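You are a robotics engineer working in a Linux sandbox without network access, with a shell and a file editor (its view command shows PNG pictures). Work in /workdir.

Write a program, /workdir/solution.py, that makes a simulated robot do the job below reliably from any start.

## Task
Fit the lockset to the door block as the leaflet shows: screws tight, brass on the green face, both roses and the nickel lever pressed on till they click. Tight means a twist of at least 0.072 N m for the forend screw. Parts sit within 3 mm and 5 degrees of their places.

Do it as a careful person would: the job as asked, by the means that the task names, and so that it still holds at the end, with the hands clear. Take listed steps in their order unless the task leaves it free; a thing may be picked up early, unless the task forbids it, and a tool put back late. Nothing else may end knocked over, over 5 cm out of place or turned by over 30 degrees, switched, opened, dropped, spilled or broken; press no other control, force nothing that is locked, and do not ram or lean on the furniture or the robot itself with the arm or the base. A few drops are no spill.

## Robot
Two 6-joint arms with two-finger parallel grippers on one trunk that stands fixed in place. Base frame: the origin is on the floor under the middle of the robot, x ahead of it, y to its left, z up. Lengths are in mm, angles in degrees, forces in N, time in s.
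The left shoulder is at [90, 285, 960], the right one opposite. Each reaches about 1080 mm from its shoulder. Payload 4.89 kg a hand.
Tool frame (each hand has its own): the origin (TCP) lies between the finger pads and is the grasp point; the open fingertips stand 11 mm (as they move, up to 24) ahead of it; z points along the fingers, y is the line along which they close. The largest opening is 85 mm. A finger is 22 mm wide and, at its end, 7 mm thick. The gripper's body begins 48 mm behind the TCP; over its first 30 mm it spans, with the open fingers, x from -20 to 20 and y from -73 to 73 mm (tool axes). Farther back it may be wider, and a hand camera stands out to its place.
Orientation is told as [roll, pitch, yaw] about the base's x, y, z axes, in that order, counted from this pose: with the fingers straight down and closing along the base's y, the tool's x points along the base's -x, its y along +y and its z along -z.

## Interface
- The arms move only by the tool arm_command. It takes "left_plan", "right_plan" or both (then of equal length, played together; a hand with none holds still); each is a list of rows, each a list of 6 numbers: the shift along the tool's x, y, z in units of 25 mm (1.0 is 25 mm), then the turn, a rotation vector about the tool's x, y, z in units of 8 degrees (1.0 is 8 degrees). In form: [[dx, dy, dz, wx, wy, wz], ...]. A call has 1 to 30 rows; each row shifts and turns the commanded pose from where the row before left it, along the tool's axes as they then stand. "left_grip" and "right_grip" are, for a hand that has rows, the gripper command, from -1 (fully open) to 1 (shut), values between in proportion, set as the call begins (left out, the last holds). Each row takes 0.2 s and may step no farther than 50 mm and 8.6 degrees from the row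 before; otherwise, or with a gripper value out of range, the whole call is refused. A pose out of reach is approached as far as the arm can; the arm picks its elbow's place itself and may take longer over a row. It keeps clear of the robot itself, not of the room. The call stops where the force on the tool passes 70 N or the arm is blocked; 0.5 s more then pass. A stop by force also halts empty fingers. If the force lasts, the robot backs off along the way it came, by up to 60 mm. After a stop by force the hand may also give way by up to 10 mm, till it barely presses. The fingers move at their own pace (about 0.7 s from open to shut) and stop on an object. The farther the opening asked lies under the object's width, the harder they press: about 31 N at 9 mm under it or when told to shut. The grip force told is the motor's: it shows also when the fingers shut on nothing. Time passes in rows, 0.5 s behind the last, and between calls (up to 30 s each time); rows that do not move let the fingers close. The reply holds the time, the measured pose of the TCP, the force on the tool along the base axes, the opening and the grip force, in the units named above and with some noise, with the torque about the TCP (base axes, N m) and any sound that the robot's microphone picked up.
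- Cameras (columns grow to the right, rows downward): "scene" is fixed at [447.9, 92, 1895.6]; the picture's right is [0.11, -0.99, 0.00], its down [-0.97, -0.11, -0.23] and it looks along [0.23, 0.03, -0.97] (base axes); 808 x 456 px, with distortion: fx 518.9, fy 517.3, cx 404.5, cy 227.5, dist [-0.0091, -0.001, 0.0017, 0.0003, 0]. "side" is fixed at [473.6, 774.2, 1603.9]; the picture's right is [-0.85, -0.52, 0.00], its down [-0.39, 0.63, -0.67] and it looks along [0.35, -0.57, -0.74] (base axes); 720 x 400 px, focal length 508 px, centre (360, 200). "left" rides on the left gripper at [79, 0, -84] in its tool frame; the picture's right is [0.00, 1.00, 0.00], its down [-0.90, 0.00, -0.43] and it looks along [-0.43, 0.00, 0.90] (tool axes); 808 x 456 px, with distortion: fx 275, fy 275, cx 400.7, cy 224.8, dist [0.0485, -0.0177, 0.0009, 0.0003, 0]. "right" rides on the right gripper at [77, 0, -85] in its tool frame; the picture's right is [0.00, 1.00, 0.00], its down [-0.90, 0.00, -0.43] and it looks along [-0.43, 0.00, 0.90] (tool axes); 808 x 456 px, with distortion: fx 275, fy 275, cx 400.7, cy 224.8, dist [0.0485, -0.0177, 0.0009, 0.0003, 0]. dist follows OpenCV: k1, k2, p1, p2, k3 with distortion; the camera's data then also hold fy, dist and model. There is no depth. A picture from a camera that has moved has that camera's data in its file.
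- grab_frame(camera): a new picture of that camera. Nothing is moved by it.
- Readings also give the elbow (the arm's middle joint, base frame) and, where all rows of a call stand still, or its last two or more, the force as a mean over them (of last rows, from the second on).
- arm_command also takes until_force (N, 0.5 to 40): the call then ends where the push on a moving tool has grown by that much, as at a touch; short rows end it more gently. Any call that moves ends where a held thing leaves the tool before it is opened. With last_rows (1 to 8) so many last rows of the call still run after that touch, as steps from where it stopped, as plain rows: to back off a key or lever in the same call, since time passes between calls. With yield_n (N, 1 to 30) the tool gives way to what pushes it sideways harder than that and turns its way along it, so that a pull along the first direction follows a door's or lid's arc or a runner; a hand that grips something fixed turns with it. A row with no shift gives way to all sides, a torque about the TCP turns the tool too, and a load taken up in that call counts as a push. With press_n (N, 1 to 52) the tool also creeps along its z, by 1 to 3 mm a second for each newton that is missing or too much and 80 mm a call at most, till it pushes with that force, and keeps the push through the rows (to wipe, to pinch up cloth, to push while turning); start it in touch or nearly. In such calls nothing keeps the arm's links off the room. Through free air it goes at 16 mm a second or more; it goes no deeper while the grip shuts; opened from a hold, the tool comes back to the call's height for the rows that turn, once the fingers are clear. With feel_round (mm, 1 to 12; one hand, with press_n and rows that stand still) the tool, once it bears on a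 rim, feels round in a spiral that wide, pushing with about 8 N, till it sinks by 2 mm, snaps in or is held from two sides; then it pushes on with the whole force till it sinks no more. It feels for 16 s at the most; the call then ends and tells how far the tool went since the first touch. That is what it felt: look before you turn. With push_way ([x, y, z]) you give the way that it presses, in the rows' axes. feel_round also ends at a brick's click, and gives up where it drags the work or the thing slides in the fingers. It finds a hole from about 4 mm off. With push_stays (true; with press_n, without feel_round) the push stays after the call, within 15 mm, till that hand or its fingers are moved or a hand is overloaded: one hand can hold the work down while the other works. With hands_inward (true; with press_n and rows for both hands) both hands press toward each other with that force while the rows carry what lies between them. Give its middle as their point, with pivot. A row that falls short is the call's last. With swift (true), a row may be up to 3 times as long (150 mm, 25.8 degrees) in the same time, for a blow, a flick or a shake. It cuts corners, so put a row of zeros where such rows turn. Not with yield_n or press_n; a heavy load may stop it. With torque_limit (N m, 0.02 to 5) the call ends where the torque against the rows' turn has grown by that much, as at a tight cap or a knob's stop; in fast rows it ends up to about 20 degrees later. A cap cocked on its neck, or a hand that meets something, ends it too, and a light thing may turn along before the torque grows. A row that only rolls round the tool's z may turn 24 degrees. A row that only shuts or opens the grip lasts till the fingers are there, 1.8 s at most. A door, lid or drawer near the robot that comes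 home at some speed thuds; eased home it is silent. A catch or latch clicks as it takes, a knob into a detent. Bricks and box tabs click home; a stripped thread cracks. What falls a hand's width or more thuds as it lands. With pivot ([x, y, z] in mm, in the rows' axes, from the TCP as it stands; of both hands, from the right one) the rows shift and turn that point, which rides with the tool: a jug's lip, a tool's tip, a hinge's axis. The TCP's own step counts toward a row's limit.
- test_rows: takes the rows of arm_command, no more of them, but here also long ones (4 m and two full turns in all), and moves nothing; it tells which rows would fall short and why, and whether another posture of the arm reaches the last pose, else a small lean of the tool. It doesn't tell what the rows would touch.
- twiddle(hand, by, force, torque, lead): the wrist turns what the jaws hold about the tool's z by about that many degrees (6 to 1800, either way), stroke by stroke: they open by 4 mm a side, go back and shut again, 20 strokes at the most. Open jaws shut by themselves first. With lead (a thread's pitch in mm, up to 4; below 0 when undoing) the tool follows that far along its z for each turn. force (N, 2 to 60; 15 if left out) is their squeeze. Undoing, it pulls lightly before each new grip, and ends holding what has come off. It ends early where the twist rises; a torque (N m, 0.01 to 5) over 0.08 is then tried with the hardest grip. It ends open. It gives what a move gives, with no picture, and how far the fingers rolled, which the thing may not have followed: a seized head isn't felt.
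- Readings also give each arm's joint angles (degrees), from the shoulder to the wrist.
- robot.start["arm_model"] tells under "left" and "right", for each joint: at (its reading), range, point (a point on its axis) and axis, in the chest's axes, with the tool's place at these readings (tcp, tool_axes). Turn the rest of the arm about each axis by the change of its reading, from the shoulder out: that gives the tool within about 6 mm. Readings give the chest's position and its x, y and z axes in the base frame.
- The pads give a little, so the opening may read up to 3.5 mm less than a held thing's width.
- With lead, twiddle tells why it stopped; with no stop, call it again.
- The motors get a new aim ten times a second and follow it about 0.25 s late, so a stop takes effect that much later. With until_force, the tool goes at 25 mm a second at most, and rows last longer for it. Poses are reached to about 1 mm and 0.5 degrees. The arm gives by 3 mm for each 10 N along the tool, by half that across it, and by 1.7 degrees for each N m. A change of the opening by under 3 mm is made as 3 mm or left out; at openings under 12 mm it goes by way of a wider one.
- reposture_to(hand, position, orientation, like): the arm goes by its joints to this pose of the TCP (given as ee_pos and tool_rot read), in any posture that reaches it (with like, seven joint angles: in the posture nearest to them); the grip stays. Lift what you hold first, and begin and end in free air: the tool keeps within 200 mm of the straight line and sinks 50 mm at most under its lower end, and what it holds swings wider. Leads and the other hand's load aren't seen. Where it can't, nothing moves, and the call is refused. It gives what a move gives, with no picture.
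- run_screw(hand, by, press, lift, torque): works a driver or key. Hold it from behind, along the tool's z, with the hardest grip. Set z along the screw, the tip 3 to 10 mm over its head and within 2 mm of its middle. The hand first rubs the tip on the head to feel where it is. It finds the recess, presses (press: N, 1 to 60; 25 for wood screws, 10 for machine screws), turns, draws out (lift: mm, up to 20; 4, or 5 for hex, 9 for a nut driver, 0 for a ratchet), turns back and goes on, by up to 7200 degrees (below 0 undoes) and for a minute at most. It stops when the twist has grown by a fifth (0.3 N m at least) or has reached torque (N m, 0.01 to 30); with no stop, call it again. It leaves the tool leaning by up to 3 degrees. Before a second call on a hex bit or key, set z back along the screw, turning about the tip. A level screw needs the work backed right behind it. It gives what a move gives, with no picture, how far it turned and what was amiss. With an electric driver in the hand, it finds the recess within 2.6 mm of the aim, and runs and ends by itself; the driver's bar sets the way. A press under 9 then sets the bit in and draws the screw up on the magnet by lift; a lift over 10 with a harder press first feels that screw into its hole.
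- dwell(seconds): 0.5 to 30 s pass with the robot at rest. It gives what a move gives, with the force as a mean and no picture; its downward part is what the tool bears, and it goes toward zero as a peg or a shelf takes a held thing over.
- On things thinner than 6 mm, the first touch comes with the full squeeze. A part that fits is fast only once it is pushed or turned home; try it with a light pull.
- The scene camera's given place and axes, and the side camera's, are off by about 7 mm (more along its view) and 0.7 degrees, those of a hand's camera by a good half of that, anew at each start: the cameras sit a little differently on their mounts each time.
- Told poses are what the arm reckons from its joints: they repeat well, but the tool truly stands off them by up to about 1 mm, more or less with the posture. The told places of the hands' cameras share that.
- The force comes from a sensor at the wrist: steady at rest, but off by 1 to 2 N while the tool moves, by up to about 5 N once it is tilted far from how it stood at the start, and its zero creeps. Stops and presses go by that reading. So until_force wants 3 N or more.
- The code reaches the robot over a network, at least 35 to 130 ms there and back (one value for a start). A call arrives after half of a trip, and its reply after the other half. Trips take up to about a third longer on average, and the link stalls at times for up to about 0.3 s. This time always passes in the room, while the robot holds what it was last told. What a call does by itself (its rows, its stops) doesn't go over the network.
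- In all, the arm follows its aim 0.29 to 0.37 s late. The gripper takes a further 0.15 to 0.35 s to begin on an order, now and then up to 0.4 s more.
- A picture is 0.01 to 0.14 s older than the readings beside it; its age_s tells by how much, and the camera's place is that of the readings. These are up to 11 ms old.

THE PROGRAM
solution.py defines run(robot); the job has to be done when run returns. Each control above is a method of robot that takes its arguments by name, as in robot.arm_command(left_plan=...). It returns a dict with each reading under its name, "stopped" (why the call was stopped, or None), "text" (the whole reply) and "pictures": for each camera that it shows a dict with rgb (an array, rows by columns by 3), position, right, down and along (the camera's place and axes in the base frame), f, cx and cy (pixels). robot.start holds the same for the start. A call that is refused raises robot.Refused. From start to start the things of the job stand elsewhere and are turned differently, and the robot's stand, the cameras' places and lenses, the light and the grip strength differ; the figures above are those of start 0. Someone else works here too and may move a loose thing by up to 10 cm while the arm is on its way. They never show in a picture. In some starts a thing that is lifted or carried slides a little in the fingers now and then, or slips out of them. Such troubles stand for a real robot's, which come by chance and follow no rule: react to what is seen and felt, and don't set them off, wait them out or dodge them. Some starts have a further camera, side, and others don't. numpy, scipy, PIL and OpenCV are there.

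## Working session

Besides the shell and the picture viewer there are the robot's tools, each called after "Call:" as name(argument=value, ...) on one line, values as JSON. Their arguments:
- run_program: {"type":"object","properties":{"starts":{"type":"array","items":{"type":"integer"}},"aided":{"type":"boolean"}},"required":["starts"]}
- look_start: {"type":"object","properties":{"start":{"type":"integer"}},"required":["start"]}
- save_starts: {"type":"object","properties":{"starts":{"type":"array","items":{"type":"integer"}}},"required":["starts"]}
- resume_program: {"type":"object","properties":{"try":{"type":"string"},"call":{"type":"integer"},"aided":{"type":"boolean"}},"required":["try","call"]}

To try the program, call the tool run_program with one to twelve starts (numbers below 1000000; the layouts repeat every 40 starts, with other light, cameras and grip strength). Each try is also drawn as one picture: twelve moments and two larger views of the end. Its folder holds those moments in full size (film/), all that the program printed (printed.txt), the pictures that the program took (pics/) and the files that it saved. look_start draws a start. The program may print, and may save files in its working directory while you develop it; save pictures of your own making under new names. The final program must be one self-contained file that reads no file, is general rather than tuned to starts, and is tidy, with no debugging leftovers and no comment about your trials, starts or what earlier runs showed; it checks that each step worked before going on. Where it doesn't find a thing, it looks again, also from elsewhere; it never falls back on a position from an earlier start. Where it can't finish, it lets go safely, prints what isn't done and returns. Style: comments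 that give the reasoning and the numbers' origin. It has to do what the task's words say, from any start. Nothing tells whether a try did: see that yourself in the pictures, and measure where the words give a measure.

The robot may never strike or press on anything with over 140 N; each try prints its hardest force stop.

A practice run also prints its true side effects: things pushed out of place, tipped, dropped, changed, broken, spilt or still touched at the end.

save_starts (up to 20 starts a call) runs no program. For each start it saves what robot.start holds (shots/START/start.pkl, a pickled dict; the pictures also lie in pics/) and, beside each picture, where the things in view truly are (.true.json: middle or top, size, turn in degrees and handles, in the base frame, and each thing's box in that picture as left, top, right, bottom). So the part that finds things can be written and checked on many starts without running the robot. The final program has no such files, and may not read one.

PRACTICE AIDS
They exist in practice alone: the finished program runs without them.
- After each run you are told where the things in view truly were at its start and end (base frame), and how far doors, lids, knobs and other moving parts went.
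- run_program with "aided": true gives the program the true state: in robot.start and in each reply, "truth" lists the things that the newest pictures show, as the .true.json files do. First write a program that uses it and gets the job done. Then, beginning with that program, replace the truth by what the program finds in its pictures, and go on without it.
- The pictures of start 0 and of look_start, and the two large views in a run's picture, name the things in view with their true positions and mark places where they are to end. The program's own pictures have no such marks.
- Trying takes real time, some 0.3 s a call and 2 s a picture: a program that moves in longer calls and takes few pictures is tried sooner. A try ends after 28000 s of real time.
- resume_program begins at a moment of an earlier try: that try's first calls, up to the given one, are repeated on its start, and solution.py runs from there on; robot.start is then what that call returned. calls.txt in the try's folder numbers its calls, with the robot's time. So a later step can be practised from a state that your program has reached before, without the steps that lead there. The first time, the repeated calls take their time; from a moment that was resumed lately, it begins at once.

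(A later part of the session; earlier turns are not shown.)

```bash
cd /workdir; grep -H "  twist" runs/078*/log.txt | cut -c1-130; grep -n "passed\|70 N\|force on the tool" runs/078_start106/log.txt | cut -c1-400; sed -n '/> fit_part nickel rose/,/> fit_part thumb/p' runs/078_start102/log.txt | cut -c1-200 | tail -22;  sed -n '/> insert nickel lever/,$p' runs/078_start104/log.txt | cut -c1-200 | head -24
```

```text
runs/078_start100/log.txt: 865   1912   twist 2.2 0.76 n169 [[798.0, 96.0, 797.0]]
runs/078_start101/log.txt: 797   1808   twist 1.8 0.70 n118 [[799.0, -4.0, 797.0]]
runs/078_start102/log.txt: 855   1833   twist 0.7 0.69 n154 [[799.0, 46.0, 797.0]]
runs/078_start103/log.txt: 883   1957   twist 1.2 0.71 n126 [[849.0, -4.0, 797.0]]
runs/078_start104/log.txt: 764   1662   twist 0.7 0.57 n133 [[749.0, 146.0, 797.0]]
runs/078_start105/log.txt: 909   1956   twist 1.3 0.77 n161 [[799.0, 96.0, 797.0]]
runs/078_start106/log.txt: 858   1794   twist 0.3 0.68 n112 [[800.0, -54.0, 797.0]]
runs/078_start107/log.txt: 852   1900   twist 2.4 0.66 n101 [[748.0, 46.0, 797.0]]
runs/078_start108/log.txt: 808   1892   twist 0.9 0.71 n84 [[749.0, 246.0, 797.0]]
runs/078_start109/log.txt: 817   1745   twist 0.7 0.67 n145 [[850.0, 96.0, 797.0]]
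runs/078_start110/log.txt: 838   1776   twist 1.0 0.61 n130 [[799.0, 146.0, 797.0]]
runs/078_start111/log.txt: 864   1880   twist 0.6 0.70 n142 [[750.0, 146.0, 797.0]]
389: 399    848    * r [840.2 -70.3 924.5] F [-0.2, 0.6, 3.5] T -0.01 op 13.6 stops so far: 1, the hardest at 108 N | stopped in row 1 (right hand): the force on the tool passed its limit at 108 N (the readings are from after the stop); the commanded pose is now the measured one
 695   1455   refit nickel lever c42 [pic43r] Fit([ 671.3 -270.9  731.9] 0.84 n86) E[-0.2  1.1  2.3]
 695   1455    cand ['0.69@[594. -62.]', '0.45@[595. -62.]', '0.32@[ 521. -148.]']
 695   1455   refit nickel rose c43 [pic43r] Fit([593.9 -61.9 722.1] 0.70 n148) E[-0.1  0.1  2.1]
 698   1461   grip right 0 = 51.5
 699   1463  chain 21.1 r
 699   1463  > insert nickel rose
 699   1463   > aim nickel rose
 703   1473    reg c44 pic44l 0.84 n983 [ 0.1 -0.7 -0.1 -0.  -0.2  0.1]
 703   1473    reg c45 pic45r 0.79 n1166 [-0.1  0.3  1.  -0.1  0.2 -0.1]
 703   1473    gauge c46 [pic44l pic45r] 0.80 n204 step [ 0.9  0.6 -2.   0.7 -0.1 -0.1] rel [ 1.   0.5 19.9  0.5 -0.1 -0.5] E[ 0.1 -0.9  1. ]
 706   1482   settle [-0.2  0.1 -0.6 -0.1  0.1 -0. ] None
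 707   1484    * r [797.2 -22.4 847.2] F [-3.8, 0.6, -1.6] T -0.58 op 51.1 stopped in row 5 (right hand): TOUCH
 707   1484   push nickel rose [800.5   8.  844.5] 8 = 1.7
 708   1485    * r [797.2 -20.8 847.2] F [-7.1, -20.2, -1.9] T -0.42 op 51.1 heard: snap
 708   1485   push nickel rose [800.5   8.  844.5] 24.0 = 0.2
 709   1488   grip right 63.6 = 64.1
 710   1489  > fasten nickel rose
 710   1489   > inspect nickel rose
 712   1492    reg c47 pic46r 0.79 n1544 [ 0.5 -0.   0.9 -0.   0.4 -0.2]
 714   1498    reg c48 pic47r 0.79 n903 [-0.5  0.6  1.2  0.   0.   0.1]
 714   1498   inspect c49 0.3 0.73 n170 E[ 0.1 -1.3  1.3] [[800.0, 3.0, 843.0]]
 714   1498 > fit_part thumbturn cylinder
 751   1615  > insert nickel lever
 751   1615   > aim nickel lever
 757   1638    reg c71 pic68l 0.67 n581 [ 0.1 -1.5 -0.1  0.3 -0.   0.1]
 757   1638    reg c72 pic69r 0.83 n153 [ 0.5 -0.4  0.4 -0.4 -0.3  0.4]
 757   1638    gauge c73 [pic68l pic69r] 0.67 n315 step [ 0.1 -0.7 -0.6 -0.6  0.1 -0.8] rel [-0.  -0.5 37.  -0.8 -0.2 -0.2] E[-0.3 -0.7  0.4]
 760   1652   > press_on brass lever left 40.0
 762   1659    * l [750.7 243.9 845.8] F [1.0, 1.8, -1.5] T -0.03 op 0.0 stopped in row 10 (left hand): TOUCH
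 763   1662    * l [751.4 243.4 847. ] F [-2.1, 39.1, -1.4] T -0.16 op 0.0 
 764   1662    reg c74 pic70l 0.81 n1014 [-0.2  0.9 -0.2  0.  -0.5 -0.1]
 764   1662   twist 0.7 0.57 n133 [[749.0, 146.0, 797.0]]
 765   1664   settle [-0.   0.1  0.3  0.  -0.1  0. ] None
 766   1666    * r [748.8  38.  853.6] F [-0.9, 1.4, -0.6] T 0.09 op 18.7 stopped in row 5 (right hand): TOUCH
 766   1666   push nickel lever [749.5  97.6 844.2] 8 = 19.0
 767   1686   * r [747.5  55.3 853.9] F [3.0, -9.0, -1.6] T 0.0 op 18.7 the right tool went since the first touch: [-1.7, 0.9, 0.2]
 768   1687    * r [747.7  55.3 853.7] F [1.7, -1.8, -1.7] T 0.12 op 18.7 stopped in row 3 (right hand): TOUCH
 768   1687   push nickel lever [749.5  97.6 844.2] 8 = 2.1
 769   1689    * r [748.3  56.8 853.6] F [-2.3, -23.6, 0.1] T 0.25 op 18.7 heard: snap
 769   1689   push nickel lever [749.5  97.6 844.2] 24.0 = 0.8
 770   1690   grip right 34.7 = 35.3
 771   1692  > fasten nickel lever
 773   1694   > inspect nickel lever
 776   1702    reg c75 pic71r 0.75 n1179 [-0.1 -0.6  0.9  0.  -0.2  0.3]
 778   1707    reg c76 pic72r 0.76 n1192 [-0.3  0.9  1.3  0.1  0.   0.2]
 778   1707   inspect c77 1.8 0.63 n281 E[-0.9 -1.3  1.2] [[750.0, 69.0, 797.0]]
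```

```bash
cd /workdir; ls; ls src; wc -l src/*
```

```text
be.sh
build_e.sh
clean_v1.py
dev
lg
log.txt
pics
res.sh
runs
sc
shots
solution.py
src
src_bak10
src_bak11
src_bak4
src_bak5
src_bak6
src_bak7
src_bak8
src_bak9
start0
tmp
dev.py
e_0.py
e_1.py
e_10.py
e_11.py
e_1b.py
e_2.py
e_3.py
e_4.py
e_5.py
e_6.py
e_7.py
e_8.py
e_9.py
e_d.py
e_g.py
e_h.py
e_t.py
e_x.py
e_y.py
p0_math.py
p1_arm.py
p2_parts.py
p3_vision.py
p4_motion.py
p5_plan.py
p6_eyes.py
p7_job.py
   126 src/dev.py
     0 src/e_0.py
    29 src/e_1.py
    17 src/e_10.py
    21 src/e_11.py
    12 src/e_1b.py
     7 src/e_2.py
    15 src/e_3.py
     7 src/e_4.py
    20 src/e_5.py
     7 src/e_6.py
    15 src/e_7.py
    17 src/e_8.py
     9 src/e_9.py
    46 src/e_d.py
    22 src/e_g.py
    18 src/e_h.py
    26 src/e_t.py
    58 src/e_x.py
    17 src/e_y.py
   169 src/p0_math.py
   134 src/p1_arm.py
   277 src/p2_parts.py
   487 src/p3_vision.py
   197 src/p4_motion.py
   328 src/p5_plan.py
   352 src/p6_eyes.py
   545 src/p7_job.py
  2978 total
```

```bash
cd /workdir; W=220 ./lg 078_start106 380 410
```

```text
 385 826 ratchet 0.5 16 0.18 = False n 16 hops 27 lean 0.0 door 900.31 low -0.05..0.73 fxy 1.3 g 28.0 [81.0]
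 388 832 * r [837.5 -69.6 924.5] F [0.2, 0.4, 2.1] T 0.0 op 13.6 TOUCH
 399 848 * r [840.2 -70.3 924.5] F [-0.2, 0.6, 3.5] T -0.01 op 13.6 stops so far: 1, the hardest at 108 N | the force on the tool passed its limit at 108 N (the readings are from after the stop); the commanded pose is no
 400 849 * r [838.7 -69.3 924.7] F [-0.3, 1.1, 2.3] T 0.02 op 13.6 stops so far: 1, the hardest at 108 N
 401 851 * r [838. -70. 924.6] F [1.3, 1.1, 1.9] T 0.0 op 13.6 stops so far: 1, the hardest at 108 N
 402 852 * r [837.9 -69.8 924.6] F [0.7, 1.9, 1.4] T -0.02 op 8.8 stops so far: 1, the hardest at 108 N
 403 853 * r [837.9 -69.8 924.6] F [1.2, 1.1, 0.9] T -0.03 op 8.8 stops so far: 1, the hardest at 108 N | the torque grew by the amount asked; the commanded pose is now the measured one
 404 855 * r [837.9 -69.8 924.6] F [0.7, 0.9, 1.1] T 0.0 op 13.6 stops so far: 1, the hardest at 108 N
 405 856 * r [838. -70. 947.] F [0.9, 0.2, 1.3] T -0.02 op 13.6 stops so far: 1, the hardest at 108 N
 406 856 ratchet 0.5 3 0.09 = True n 1 hops 10 lean 0.0 door 900.22 low 0.25..0.25 fxy 1.6 g 27.7 [79.0]
 407 857 * r [838. -70. 946.9] F [0.6, 0.7, 1.1] T -0.03 op 0.0 stops so far: 1, the hardest at 108 N
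 408 860 * r [837.8 -70.1 939. ] F [1.2, 0.4, 1.4] T 0.0 op 0.0 stops so far: 1, the hardest at 108 N
 409 861 * r [837.9 -69.8 940.1] F [0.4, 0.2, 1.8] T 0.01 op 0.0 stops so far: 1, the hardest at 108 N
 410 864 * r [837.8 -70. 927.9] F [0.6, 0.5, 2.9] T 0.01 op 0.0 stops so far: 1, the hardest at 108 N | TOUCH
```

```bash
cd /workdir; cat src/p7_job.py
```

```text
# ---------------------------------------------------------------------------
# The job.
# ---------------------------------------------------------------------------

# Where a part catches on a rim, the aim is tried again this far off, in case of a steady error.
NUDGES = [(0, 0), (0, 0), (0.7, 0), (-0.7, 0), (0, 0.7), (0, -0.7)]
SNAP_FORCE = 36.0    # the roses snap at about 20 N and the nickel lever at 27 N
HELD_FORCE = 24.0    # what a part can be pushed with before it slides between the pads
SCREW_TORQUE = 0.09  # the 0.072 N m asked for, plus twice the noise of the wrist's sensor
SCREW_LIMIT = 0.18   # a twist that the thread bears without harm
SCREW_LEAD = 0.8     # the head sinks by 5 mm in a good six turns
STROKE = 64.0        # degrees, in eight rows
SCREW_CLEAR = 22.0   # from a seated head, the fingertips are then clear of the bolts
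HEAD_HEIGHT = 3.5    # a seated head over the door; the pads slip off its dome unless they reach 2.6 mm down
ROUND_HEAD = 14.0    # the opening in which the fingers go round a head


def stroke_about(head, lean):
    """The tool's poses in one clockwise stroke, with the shut fingertips on the screw's head whose axes these are.

    A longer stroke would bring a finger to the deadbolt.  The more the hand leans about its closing
    line, the nearer the head is to the pads' lower corner, where they reach farthest down its side.
    """
    leaning = turn(Y, -lean) @ shift(-min(2 * lean, 9), 0, -fingertip(0))
    return np.array([head @ turn(Z, angle) @ leaning for angle in np.linspace(-STROKE / 2, STROKE / 2, 9)])


def lowest(tool):
    """The height of the lowest corner of the fingertips as they go round a head."""
    return carry(tool, np.c_[CORNERS * (11, ROUND_HEAD / 2 + 7), np.full(4, fingertip(ROUND_HEAD))])[:, 2].min()


@contextlib.contextmanager
def trying(grasp):
    """A grasp that leads to trouble becomes less likely to be chosen again."""
    try:
        yield
    except Trouble:
        grasp.cost += 3
        raise


class Fitter(Eyes):
    """The steps of the job.  Each raises Trouble if it did not work, and can then be tried again."""

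    def close_on(self, hand, part, grasp):
        """From just behind a grasp, go in and shut the fingers; come back if that goes amiss."""
        start, tool = self.tool(hand), self.where(part) @ grasp.pose
        self.straight(hand, tool @ shift(0, 0, 10 - BACK))
        if part.shape is SCREW:
            # The pads must reach within a millimetre of the table, so they feel for it.
            self.settle(hand, tool @ shift(0, 0, -8), until_force=6)
            if self.straight(hand, shift(0, 0, -3) @ tool, 2, until_force=4):
                self.straight(hand, shift(0, 0, 0.5) @ self.tool(hand))
        else:
            self.straight(hand, tool, 5, until_force=7, still=2)
        if apart(self.tool(hand), tool)[0] < 3.5:
            least = 1.5 if part.shape is SCREW and not grasp.fits else grasp.width - 3.5
            if least < self.grip(hand, 0) < grasp.width + 3:
                return
            self.grip(hand, grasp.opening)
        self.straight(hand, start)
        raise Trouble(f"the {hand} hand got no proper hold of the {part.name}")

    def let_go(self, hand, grasp):
        self.grip(hand, grasp.opening)
        self.straight(hand, self.tool(hand) @ shift(0, 0, -BACK))

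    def take(self, part, hand, grasp, pose):
        """Take hold of a lying thing.  Returns False if the last look shows it moved, so that a new plan is needed."""
        self.park(OTHER[hand])
        self.move(hand, pose @ grasp.pose @ shift(0, 0, -BACK), grasp.opening)
        part.pose, pictures = pose, [self.snap(hand)]
        self.review(pictures, but=part)
        seen = self.refit(part, pictures)
        if seen.share < FAINTLY:
            part.misses.append(pose)
            part.lose(pose)
            return False
        part.pose = seen.pose
        distance, angle = apart(pose @ grasp.pose, seen.pose @ grasp.pose)
        if distance > 5 or angle > 8:
            return False
        try:
            self.close_on(hand, part, grasp)
        except Trouble:
            part.misses.append(pose)
            part.lose(pose)
            raise
        part.pose, part.hand, part.grasp, part.misses = None, hand, grasp.but(grasp.pose), []
        return True

    def pick_up(self, part, hand, grasp, pose):
        with trying(grasp):
            taken = self.take(part, hand, grasp, pose)
        if taken:
            self.straight(hand, shift(0, 0, grasp.lift) @ self.tool(hand), 12)

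    def put(self, part, pose):
        """Lower a held thing to the table at this pose, and let go of it."""
        hand, grasp = part.hand, part.grasp
        self.straight(hand, shift(0, 0, -3) @ pose @ grasp.pose, 4, until_force=4)
        part.pose, part.hand = shift(*(self.where(part) - pose)[:2, 3], 0) @ pose, None
        self.let_go(hand, grasp)

    def lay_down(self, part, regrasp=True):
        """Lay a held part on a free spot; for a regrasp, on one from which it can be taken well."""
        poses = self.places(part)[:12]
        if regrasp:
            poses.sort(key=lambda pose: -self.chain(part, pose)[0])
        with contextlib.suppress(NoWay):
            self.park(OTHER[part.hand])
        for pose in poses:
            try:
                self.move(part.hand, shift(0, 0, 22) @ pose @ part.grasp.pose)
            except NoWay:
                continue
            return self.put(part, pose)
        raise Trouble(f"there is no place to lay the {part.name} down")

    def hand_over(self, part, taker, grasp, pose):
        giver = part.hand
        self.move(giver, pose @ part.grasp.pose)
        self.gauge(part, [self.snap(giver)])
        if self.agree(part.grasp, grasp):
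            self.move(taker, self.where(part) @ grasp.pose @ shift(0, 0, -BACK), grasp.opening)
            self.gauge(part, [self.snap(giver), self.snap(taker)])
            self.close_on(taker, part, grasp)
            given, part.hand, part.grasp = part.grasp, taker, grasp.but(grasp.pose)
            self.let_go(giver, given)

    def stayed(self, part):
        """Whether a part that was lost at its hole has stayed in it."""
        if part.lost_at is None or np.linalg.norm(
                carry(inv(self.door @ part.home), part.lost_at)[:2] - part.shape.middle[:2]) > 15:
            return False
        if part.shape is not SCREW:
            return self.inspect(part) is not None
        out = self.feel_head(*self.over_screw(part))
        if out > 7:   # one that lies across the hole comes to 5 mm
            part.pose, part.fitted = self.door @ part.home @ shift(0, 0, out), True
        return part.fitted

    def fetch(self, part):
        """Get a part into a hand, so held that it can be put home."""
        for _ in range(12):
            if self.where(part) is None and not self.stayed(part):
                self.find(part)
            if part.fitted:
                return
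            chain = self.chain(part)[1]
            if not part.hand:
                step = chain[0] if chain else self.any_pick(part)
                if step:
                    self.pick_up(part, *step)
                else:
                    self.make_room(part)
            elif not chain:
                self.lay_down(part)
            elif len(chain) > 1:
                with trying(chain[1][1]):
                    self.hand_over(part, *chain[1])
            else:
                return
        raise Trouble(f"the {part.name} could not be taken in a way that lets it be fitted")

    def any_pick(self, part):
        """The best way to take a part at all, to lay it down where there is more room; if need be, with less berth."""
        for less in (0, 3):
            solids = [s.grown(-less) for s in self.solids(but=part)]
            picks = self.picks(part, part.grasps + part.nips, part.pose, solids)
            if picks:
                hand, grasp = max(picks, key=lambda pick: min(picks[pick][0], 14) - pick[1].cost)
                return hand, grasp, picks[hand, grasp][1]
        return None

    def make_room(self, part):
        """Slide aside the block that keeps the hands from a part."""
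        for block in self.furniture[2:0:-1]:
            if block.pose is not None:
                with contextlib.suppress(NoWay):
                    return self.slide(block, *self.room_for(part, block))
        part.lose(part.pose)
        raise Trouble(f"no hand can get at the {part.name}")

    def present(self, part):
        """Bring a held part before its hole.  Returns the twin of its home that the arm gets to best."""
        ease = self.fit_ease(part.hand, part, part.grasp, self.solids(but=part))
        if ease.max() <= 0:
            raise NoWay(f"the {part.name} is not so held that it can be put home")
        homes = self.homes(part)
        home = homes[np.argmax(ease - [apart(home, self.where(part))[1] / 20 for home in homes])]
        self.move(part.hand, home @ shift(0, 0, part.stroke + AHEAD) @ part.grasp.pose)
        return home

    def aim(self, part):
        """Measure a held part against the door, seen from both hands.  Returns its home as its own arm reckons it."""
        hand, balls = part.hand, part.shape.balls
        lead = balls[balls[:, 2] - balls[:, 3] < (balls[:, 2] - balls[:, 3]).min() + 3, :3]
        points = np.r_[lead[::1 + len(lead) // 12], balls[::1 + len(balls) // 6, :3]]
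        home = self.present(part)
        for _ in range(3):
            # One camera cannot tell how far away a thing is, so the other hand's looks from the side.
            thought = self.where(part)
            sight = unit(carry(thought, points).mean(0) - (self.tool(hand) @ self.lenses[hand])[:3, 3])
            try:
                pictures = [self.look([OTHER[hand]], carry(thought, points), 150, -0.3 * Z,
                                      across=[1.2 * sight, 0.9 * home[:3, 2]], but=part)]
            except NoWay:
                pictures = []
            pictures.append(self.snap(hand))
            correction = [self.register(picture, part) for picture in pictures][-1]
            if not self.gauge(part, pictures, correction):
                raise Trouble(f"the {part.name} cannot be made out in the hand")
            distance, angle = apart(thought, self.where(part))
            self.park(OTHER[hand])
            home = self.present(part)
            if distance < 4 and angle < 4:
                break
        return inv(correction) @ home

    def push(self, part, home, force):
        """Push a held part along its way home, with this force at most.  Returns how far from home it stays."""
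        # The arm gives by 0.3 mm a newton.  A screw only has to stand in its hole: it sinks on by itself.
        end = part.short if part.shape is SCREW else -1 - 0.3 * force
        way = carry(inv(home), self.where(part)[:3, 3])[2] - end
        self.straight(part.hand, shift(-way * home[:3, 2]) @ self.tool(part.hand), 4, until_force=force)
        return carry(inv(home), self.where(part)[:3, 3])[2]

    def insert(self, part):
        """Put a held part into its hole, and let go of it there."""
        hand, snaps, screw = part.hand, self.snaps, part.shape is SCREW
        enough = part.short + (5 if screw else 2)
        for nudge in NUDGES:
            self.stop_backing()
            home = self.aim(part) @ shift(*nudge, 0)
            self.back(part)
            if self.backing:
                # It snaps on at whatever angle it has to the spindle, which the backing hand has turned a little.
                home = home @ turn(Z, -self.twist(self.parts[6], self.backing))
            tip = inv(part.grasp.pose) @ shift(0, 0, -24) if screw else None
            self.settle(hand, home @ shift(0, 0, part.stroke) @ part.grasp.pose, tip, until_force=6)
            out = self.push(part, home, 4 if screw else 8)
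            # A screw would only tip over between the pads; the others can feel their way in.
            for _ in range(0 if screw else 3):
                if out > enough:
                    self.press(hand, -home[:3, 2], 12, 4, feel_round=3)
                    before, out = out, self.push(part, home, 8)
                    if out > before - 1.5:
                        break
            if out < enough:
                break
            self.straight(hand, shift(home[:3, 2] * (part.stroke + AHEAD - out)) @ self.tool(hand), 10)
        else:
            raise Trouble(f"the {part.name} does not go in")
        if not screw:
            self.push(part, home, HELD_FORCE if part.short else 14)
            part.fast |= self.snaps > snaps
        part.pose = self.door @ part.home @ shift(0, 0, 0 if part.fast else part.short)
        part.hand, part.fitted = None, True
        self.let_go(hand, part.grasp)

    def press_on(self, part, hand, force, **options):
        """Press a fitted part toward the door with the fingertips."""
        ease, touch, opening = self.presses(part, hand)
        if ease <= 0:
            raise NoWay(f"the {hand} hand cannot get at the {part.name} to press it")
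        home = self.door @ part.home
        out = home[:3, 2]
        self.move(hand, shift(part.pose[:3, 3] - home[:3, 3] + 18 * out) @ touch, opening)
        self.straight(hand, shift(-4 * out) @ touch, 3, until_force=7)
        self.press(hand, -out, force, **options)

    def draw_back(self, hand, part):
        # A press leaves the commanded pose up to 18 mm deeper than the tool, so the first move falls short.
        away = shift(22 * part.pose[:3, 2]) @ self.tool(hand)
        for _ in range(2):
            self.straight(hand, away)

    def back(self, part):
        """The brass lever sits loose, and must be held against the nickel lever's push."""
        if part.shape is NICKEL_LEVER and not self.backing:
            hand = OTHER[part.fitters[0]]
            self.press_on(self.parts[6], hand, SNAP_FORCE + 4, push_stays=True)
            self.backing = hand

    def stop_backing(self):
        hand, self.backing = self.backing, None
        if hand:
            self.draw_back(hand, self.parts[6])

    def press_home(self, part):
        """Press a fitted part home, and listen for its snap."""
        self.back(part)
        hand = max(part.fitters, key=lambda hand: self.presses(part, hand)[0])
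        self.park(OTHER[hand])
        snaps = self.snaps
        self.press_on(part, hand, SNAP_FORCE if part.short else 15)
        part.fast |= self.snaps > snaps
        self.draw_back(hand, part)

    def over_screw(self, screw):
        """Bring a hand over a screw's hole.  Returns the hand, and its stroke about the seated head.

        The fingers close across the door, which keeps them off the bolts.  At the end of its reach
        the hand leans toward its shoulder instead.
        """
        top, along = (self.door @ screw.home)[:3, 3], self.door[:3, 0]
        for lean in np.arange(0, 12, 0.5):
            ways = []
            for hand in HANDS:
                inward = (ARM_BASE * (1, -1 if hand == "left" else 1, 1) - top) * (X + Y)
                stroke = stroke_about(frame(top, -Z, inward if lean else along * (along @ inward)), lean)
                ways.append((leeway(joints_for(hand, shift(0, 0, SCREW_CLEAR) @ stroke)).min(), hand, stroke))
            ease, hand, stroke = max(ways, key=lambda way: way[0])
            if ease > 0:
                self.park(OTHER[hand])
                self.move(hand, shift(0, 0, SCREW_CLEAR) @ stroke[-1], 30)
                error = carry(self.register(self.snap(hand), screw), top) - top
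                return hand, shift(*-error[:2], TABLE + DOOR_HEIGHT - self.door[2, 3]) @ stroke
        raise NoWay(f"the {screw.name} is out of reach")

    def feel(self, hand, seat, opening, depth):
        """Lower the fingertips over a screw's hole until they touch something, by so much below seat at most."""
        self.grip(hand, opening)
        self.settle(hand, shift(0, 0, 12) @ seat, until_force=5)
        self.straight(hand, shift(0, 0, -depth) @ seat, 2, until_force=4)

    def feel_head(self, hand, stroke):
        """Returns how high a screw's head stands over its seat: -4 on the bare forend."""
        self.feel(hand, stroke[-1], 0, 4)
        out = (self.tool(hand) - stroke[-1])[2, 3]
        self.straight(hand, shift(0, 0, SCREW_CLEAR) @ stroke[-1])
        return out

    def feel_door(self, hand, stroke):
        """Returns the height of the door's edge beside a screw, and leaves the open fingers round its head.

        Touch tells heights better than pictures do, so the stroke is put right by it.
        """
        self.feel(hand, stroke[-1], ROUND_HEAD, HEAD_HEIGHT + 3)
        self.play(hand, [shift(0, 0, -1) @ self.tool(hand)], still=2)   # after the touch, the hand has given way
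        door = lowest(self.tool(hand))
        found = abs(door - TABLE - DOOR_HEIGHT) < 2.3
        self.straight(hand, shift(0, 0, 4 if found else SCREW_CLEAR) @ self.tool(hand))
        if not found:
            raise Trouble("the fingers do not get down round the screw's head")
        stroke[:, 2, 3] += door + HEAD_HEIGHT - lowest(stroke[-1])
        return door

    def hover(self, hand, pose, low, high):
        """Bring the tool over a pose, with its fingertips between two heights.

        A move of under a millimetre is left out or overdone, so it gets there in hops.
        """
        pose = shift(0, 0, (low + high) / 2 - lowest(pose)) @ pose
        for _ in range(10):
            tool = self.tool(hand)
            if low < lowest(tool) < high and np.linalg.norm((tool - pose)[:2, 3]) < 0.7 and apart(tool, pose)[1] < 1:
                break
            goal = line(tool, pose, 5)[2]
            self.play(hand, [shift(0, 0, 3) @ goal, goal], still=2)

    def centre(self, hand, stroke, at):
        """Move a stroke toward where the pinched head has drawn the tool from its pose with this index."""
        closing = stroke[at, :3, 1] * (X + Y)
        stroke[:, :3, 3] += 0.7 * closing * (closing @ (self.tool(hand) - stroke[at])[:3, 3])

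    def ratchet(self, hand, stroke, margin, count, torque, out=0.0):
        """Turn a screw between the fingers, in so many strokes at most.  Returns whether the twist rose so high.

        The fingertips must not rub on the door.  They keep a margin over it, and more while the head
        still stands out.  A mere roll keeps the tool's height; a leaning tool is lifted to turn back.
        """
        door, stopped = self.feel_door(hand, stroke), None
        lift = shift(0, 0, 0 if np.allclose(stroke[0, :3, 2], -Z) else 3)
        for done in range(count):
            if self.play(hand, [*lift @ stroke[::-1], stroke[0]], start=stroke[-1], until_force=15):
                break
            spare = max(out - 1.5 - SCREW_LEAD * done * STROKE / 360, 0)
            self.hover(hand, stroke[0], door + margin - 0.2, door + margin + 0.2 + spare)
            if not 7 < self.grip(hand, 0) < 11:
                break
            self.centre(hand, stroke, 0)
            stopped = self.play(hand, stroke[1:], start=stroke[0], torque_limit=torque)
            if stopped:
                break
            if self.opening(hand) > 7:
                self.centre(hand, stroke, -1)
            self.grip(hand, ROUND_HEAD)
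        stiff = "torque" in str(stopped) and self.opening(hand) > 7
        self.grip(hand, ROUND_HEAD)
        self.straight(hand, shift(0, 0, SCREW_CLEAR) @ self.tool(hand))
        return stiff

    def tighten(self, screw):
        """Run a screw in between the fingers until its head is down, and go on until its twist is felt to be enough."""
        hand, stroke = self.over_screw(screw)
        out = self.feel_head(hand, stroke)
        for margin in (0.5, 0.45, 0.35, 0.25, 0.2):
            if out > 1.3:
                self.ratchet(hand, stroke, margin, math.ceil(out / SCREW_LEAD * 360 / STROKE), SCREW_TORQUE, out)
                out = self.feel_head(hand, stroke)
            if -2 < out <= 1.3 and not screw.fast:
                # The pads slip at little more than the twist asked for, but each stroke gains a little even so.
                # After many such strokes, half the margin will do for a weak grip.
                self.ratchet(hand, stroke, margin, 16, SCREW_LIMIT)
                screw.fast = self.ratchet(hand, stroke, margin, 3, SCREW_TORQUE - 0.009 * (margin < 0.4))
                out = self.feel_head(hand, stroke)
        screw.pose = self.door @ screw.home @ shift(0, 0, 0 if screw.fast else out)
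        if out <= -2:
            screw.lose(screw.pose)
        if not screw.fast:
            raise Trouble(f"the {screw.name} " + ("does not get tight" if screw.fitted else "is not in its hole"))

    def fasten(self, part):
        """Get a part that sits in the door home and fast, and see that it is."""
        out, most = 0, 2.3 if part in self.parts[6:] else 1.5   # the levers have 1.5 mm of play between them
        for tries in range(4):
            if out > most or not part.fast:
                self.press_home(part)
            self.stop_backing()
            out = self.inspect(part)
            if out is None:
                part.lose(part.pose)
                raise Trouble(f"the {part.name} has not stayed in the door")
            # What is home and does not snap under three full presses has snapped before.
            part.fast |= tries > 1 and out < most - 0.5
            if part.fast and out < most:
                return
        raise Trouble(f"the {part.name} does not go home")

    def locate(self, thing):
        if thing.pose is not None:
            seen = self.refit(thing, [self.look_at(thing, thing.pose)])
            thing.pose = seen.pose
            if seen.share < LIKELY:
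                thing.lose(seen.pose)
        if thing.pose is None:
            self.find(thing)

    def slide(self, thing, goals, cost):
        """Slide a thing over the table to one of these poses, barely lifted."""
        hand, grasp, twin, goal = self.shove(thing, goals, cost / 5)
        if self.take(thing, hand, grasp, thing.pose @ twin):
            thing.was = self.where(thing) if thing.was is None else thing.was
            self.straight(hand, shift(0, 0, 1.5) @ self.tool(hand))
            self.straight(hand, shift(0, 0, 1.5) @ goal @ twin @ grasp.pose, 6, until_force=15)
            self.put(thing, shift(0, 0, -1.5) @ self.where(thing))
        self.locate(thing)

    def clear_way(self, part):
        """The brass lever's handle hangs down as it goes in, and the empty block may stand in its way."""
        block, sweep = self.furniture[2], self.sweep(part)
        if part.shape is not BRASS_LEVER or part.hand:
            return
        self.locate(block)
        for _ in range(5):
            if gaps(block.shape, block.pose[None], sweep)[0] > 3:
                return
            goals, cost = self.near(block.pose, 160, 3000)
            free = gaps(block.shape, goals, sweep) > 7
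            self.slide(block, goals[free], cost[free])
        raise Trouble(f"the {block.name} stays in the {part.name}'s way")

    def put_back(self, block):
        """Slide a block back, unless it and all that is in it are well within the 5 cm and 30 degrees allowed."""
        for _ in range(4 * (block.was is not None)):
            self.locate(block)
            was = min(block.was @ block.shape.twins, key=lambda twin: apart(block.pose, twin)[1])
            moves = [apart(a.pose, b.pose) for a, b in zip(block.shape.at(block.pose), block.shape.at(was))]
            if (np.max(moves, 0) < (40, 20)).all():
                return
            self.slide(block, *self.near(was, 36, 600))

    def pair_screws(self):
        """The screws are alike: give each the hole that it is taken to more easily."""
        screws = self.parts[1:3]
        if all(screw.pose is not None and not screw.fitted for screw in screws):
            worths = []
            for _ in range(2):
                worths.append(sum(max(self.chain(screw)[0], -20) for screw in screws))
                screws[0].pose, screws[1].pose = screws[1].pose, screws[0].pose
            if worths[1] > worths[0]:
                screws[0].pose, screws[1].pose = screws[1].pose, screws[0].pose

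    def fit_part(self, part):
        if part is self.parts[1]:
            self.pair_screws()
        if not part.fitted:
            self.clear_way(part)
            self.fetch(part)
        if not part.fitted:
            try:
                self.insert(part)
            except Trouble:
                if part.hand:   # after a second failure in one hold, it is taken anew
                    part.grasp.fits, part.grasp.failed = not part.grasp.failed, True
                raise
        if part.shape is not SCREW:
            self.fasten(part)
        elif not part.fast:
            self.tighten(part)

    def persist(self, step, *arguments, tries=6):
        """Try a step until it works.  Returns whether it did."""
        for _ in range(tries):
            try:
                self.stop_backing()
                step(*arguments)
                return True
            except (Trouble, ValueError, IndexError) as trouble:   # the latter where a picture gives nothing to work on
                print(f"Trouble: {trouble}.")
        return False

    def clear_hands(self):
        for hand in HANDS:
            if self.held(hand):
                self.lay_down(self.held(hand), regrasp=False)
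        for hand in HANDS:
            self.park(hand)

    def work(self):
        """Do the job.  Returns the names of the parts that are not done."""
        to_do = list(self.parts)
        if self.persist(self.survey, tries=2):
            # The green face is the left one, so the left hand backs the brass lever.
            self.parts[7].fitters = ("right",)
            while to_do and self.persist(self.fit_part, to_do[0], tries=12):
                to_do.pop(0)
            self.persist(self.clear_hands, tries=3)
            for block in self.furniture:
                self.persist(self.put_back, block, tries=3)
            # Nothing but friction holds the cylinder, and the hands have been at work close by it.
            if not to_do and not self.persist(self.fit_part, self.parts[4]):
                to_do.append(self.parts[4])
        self.persist(self.clear_hands, tries=3)
        return [part.name for part in to_do]


def run(robot):
    left = Fitter(robot).work()
    print("Not done: " + ", ".join(left) + "." if left else "The lockset is fitted.")
```

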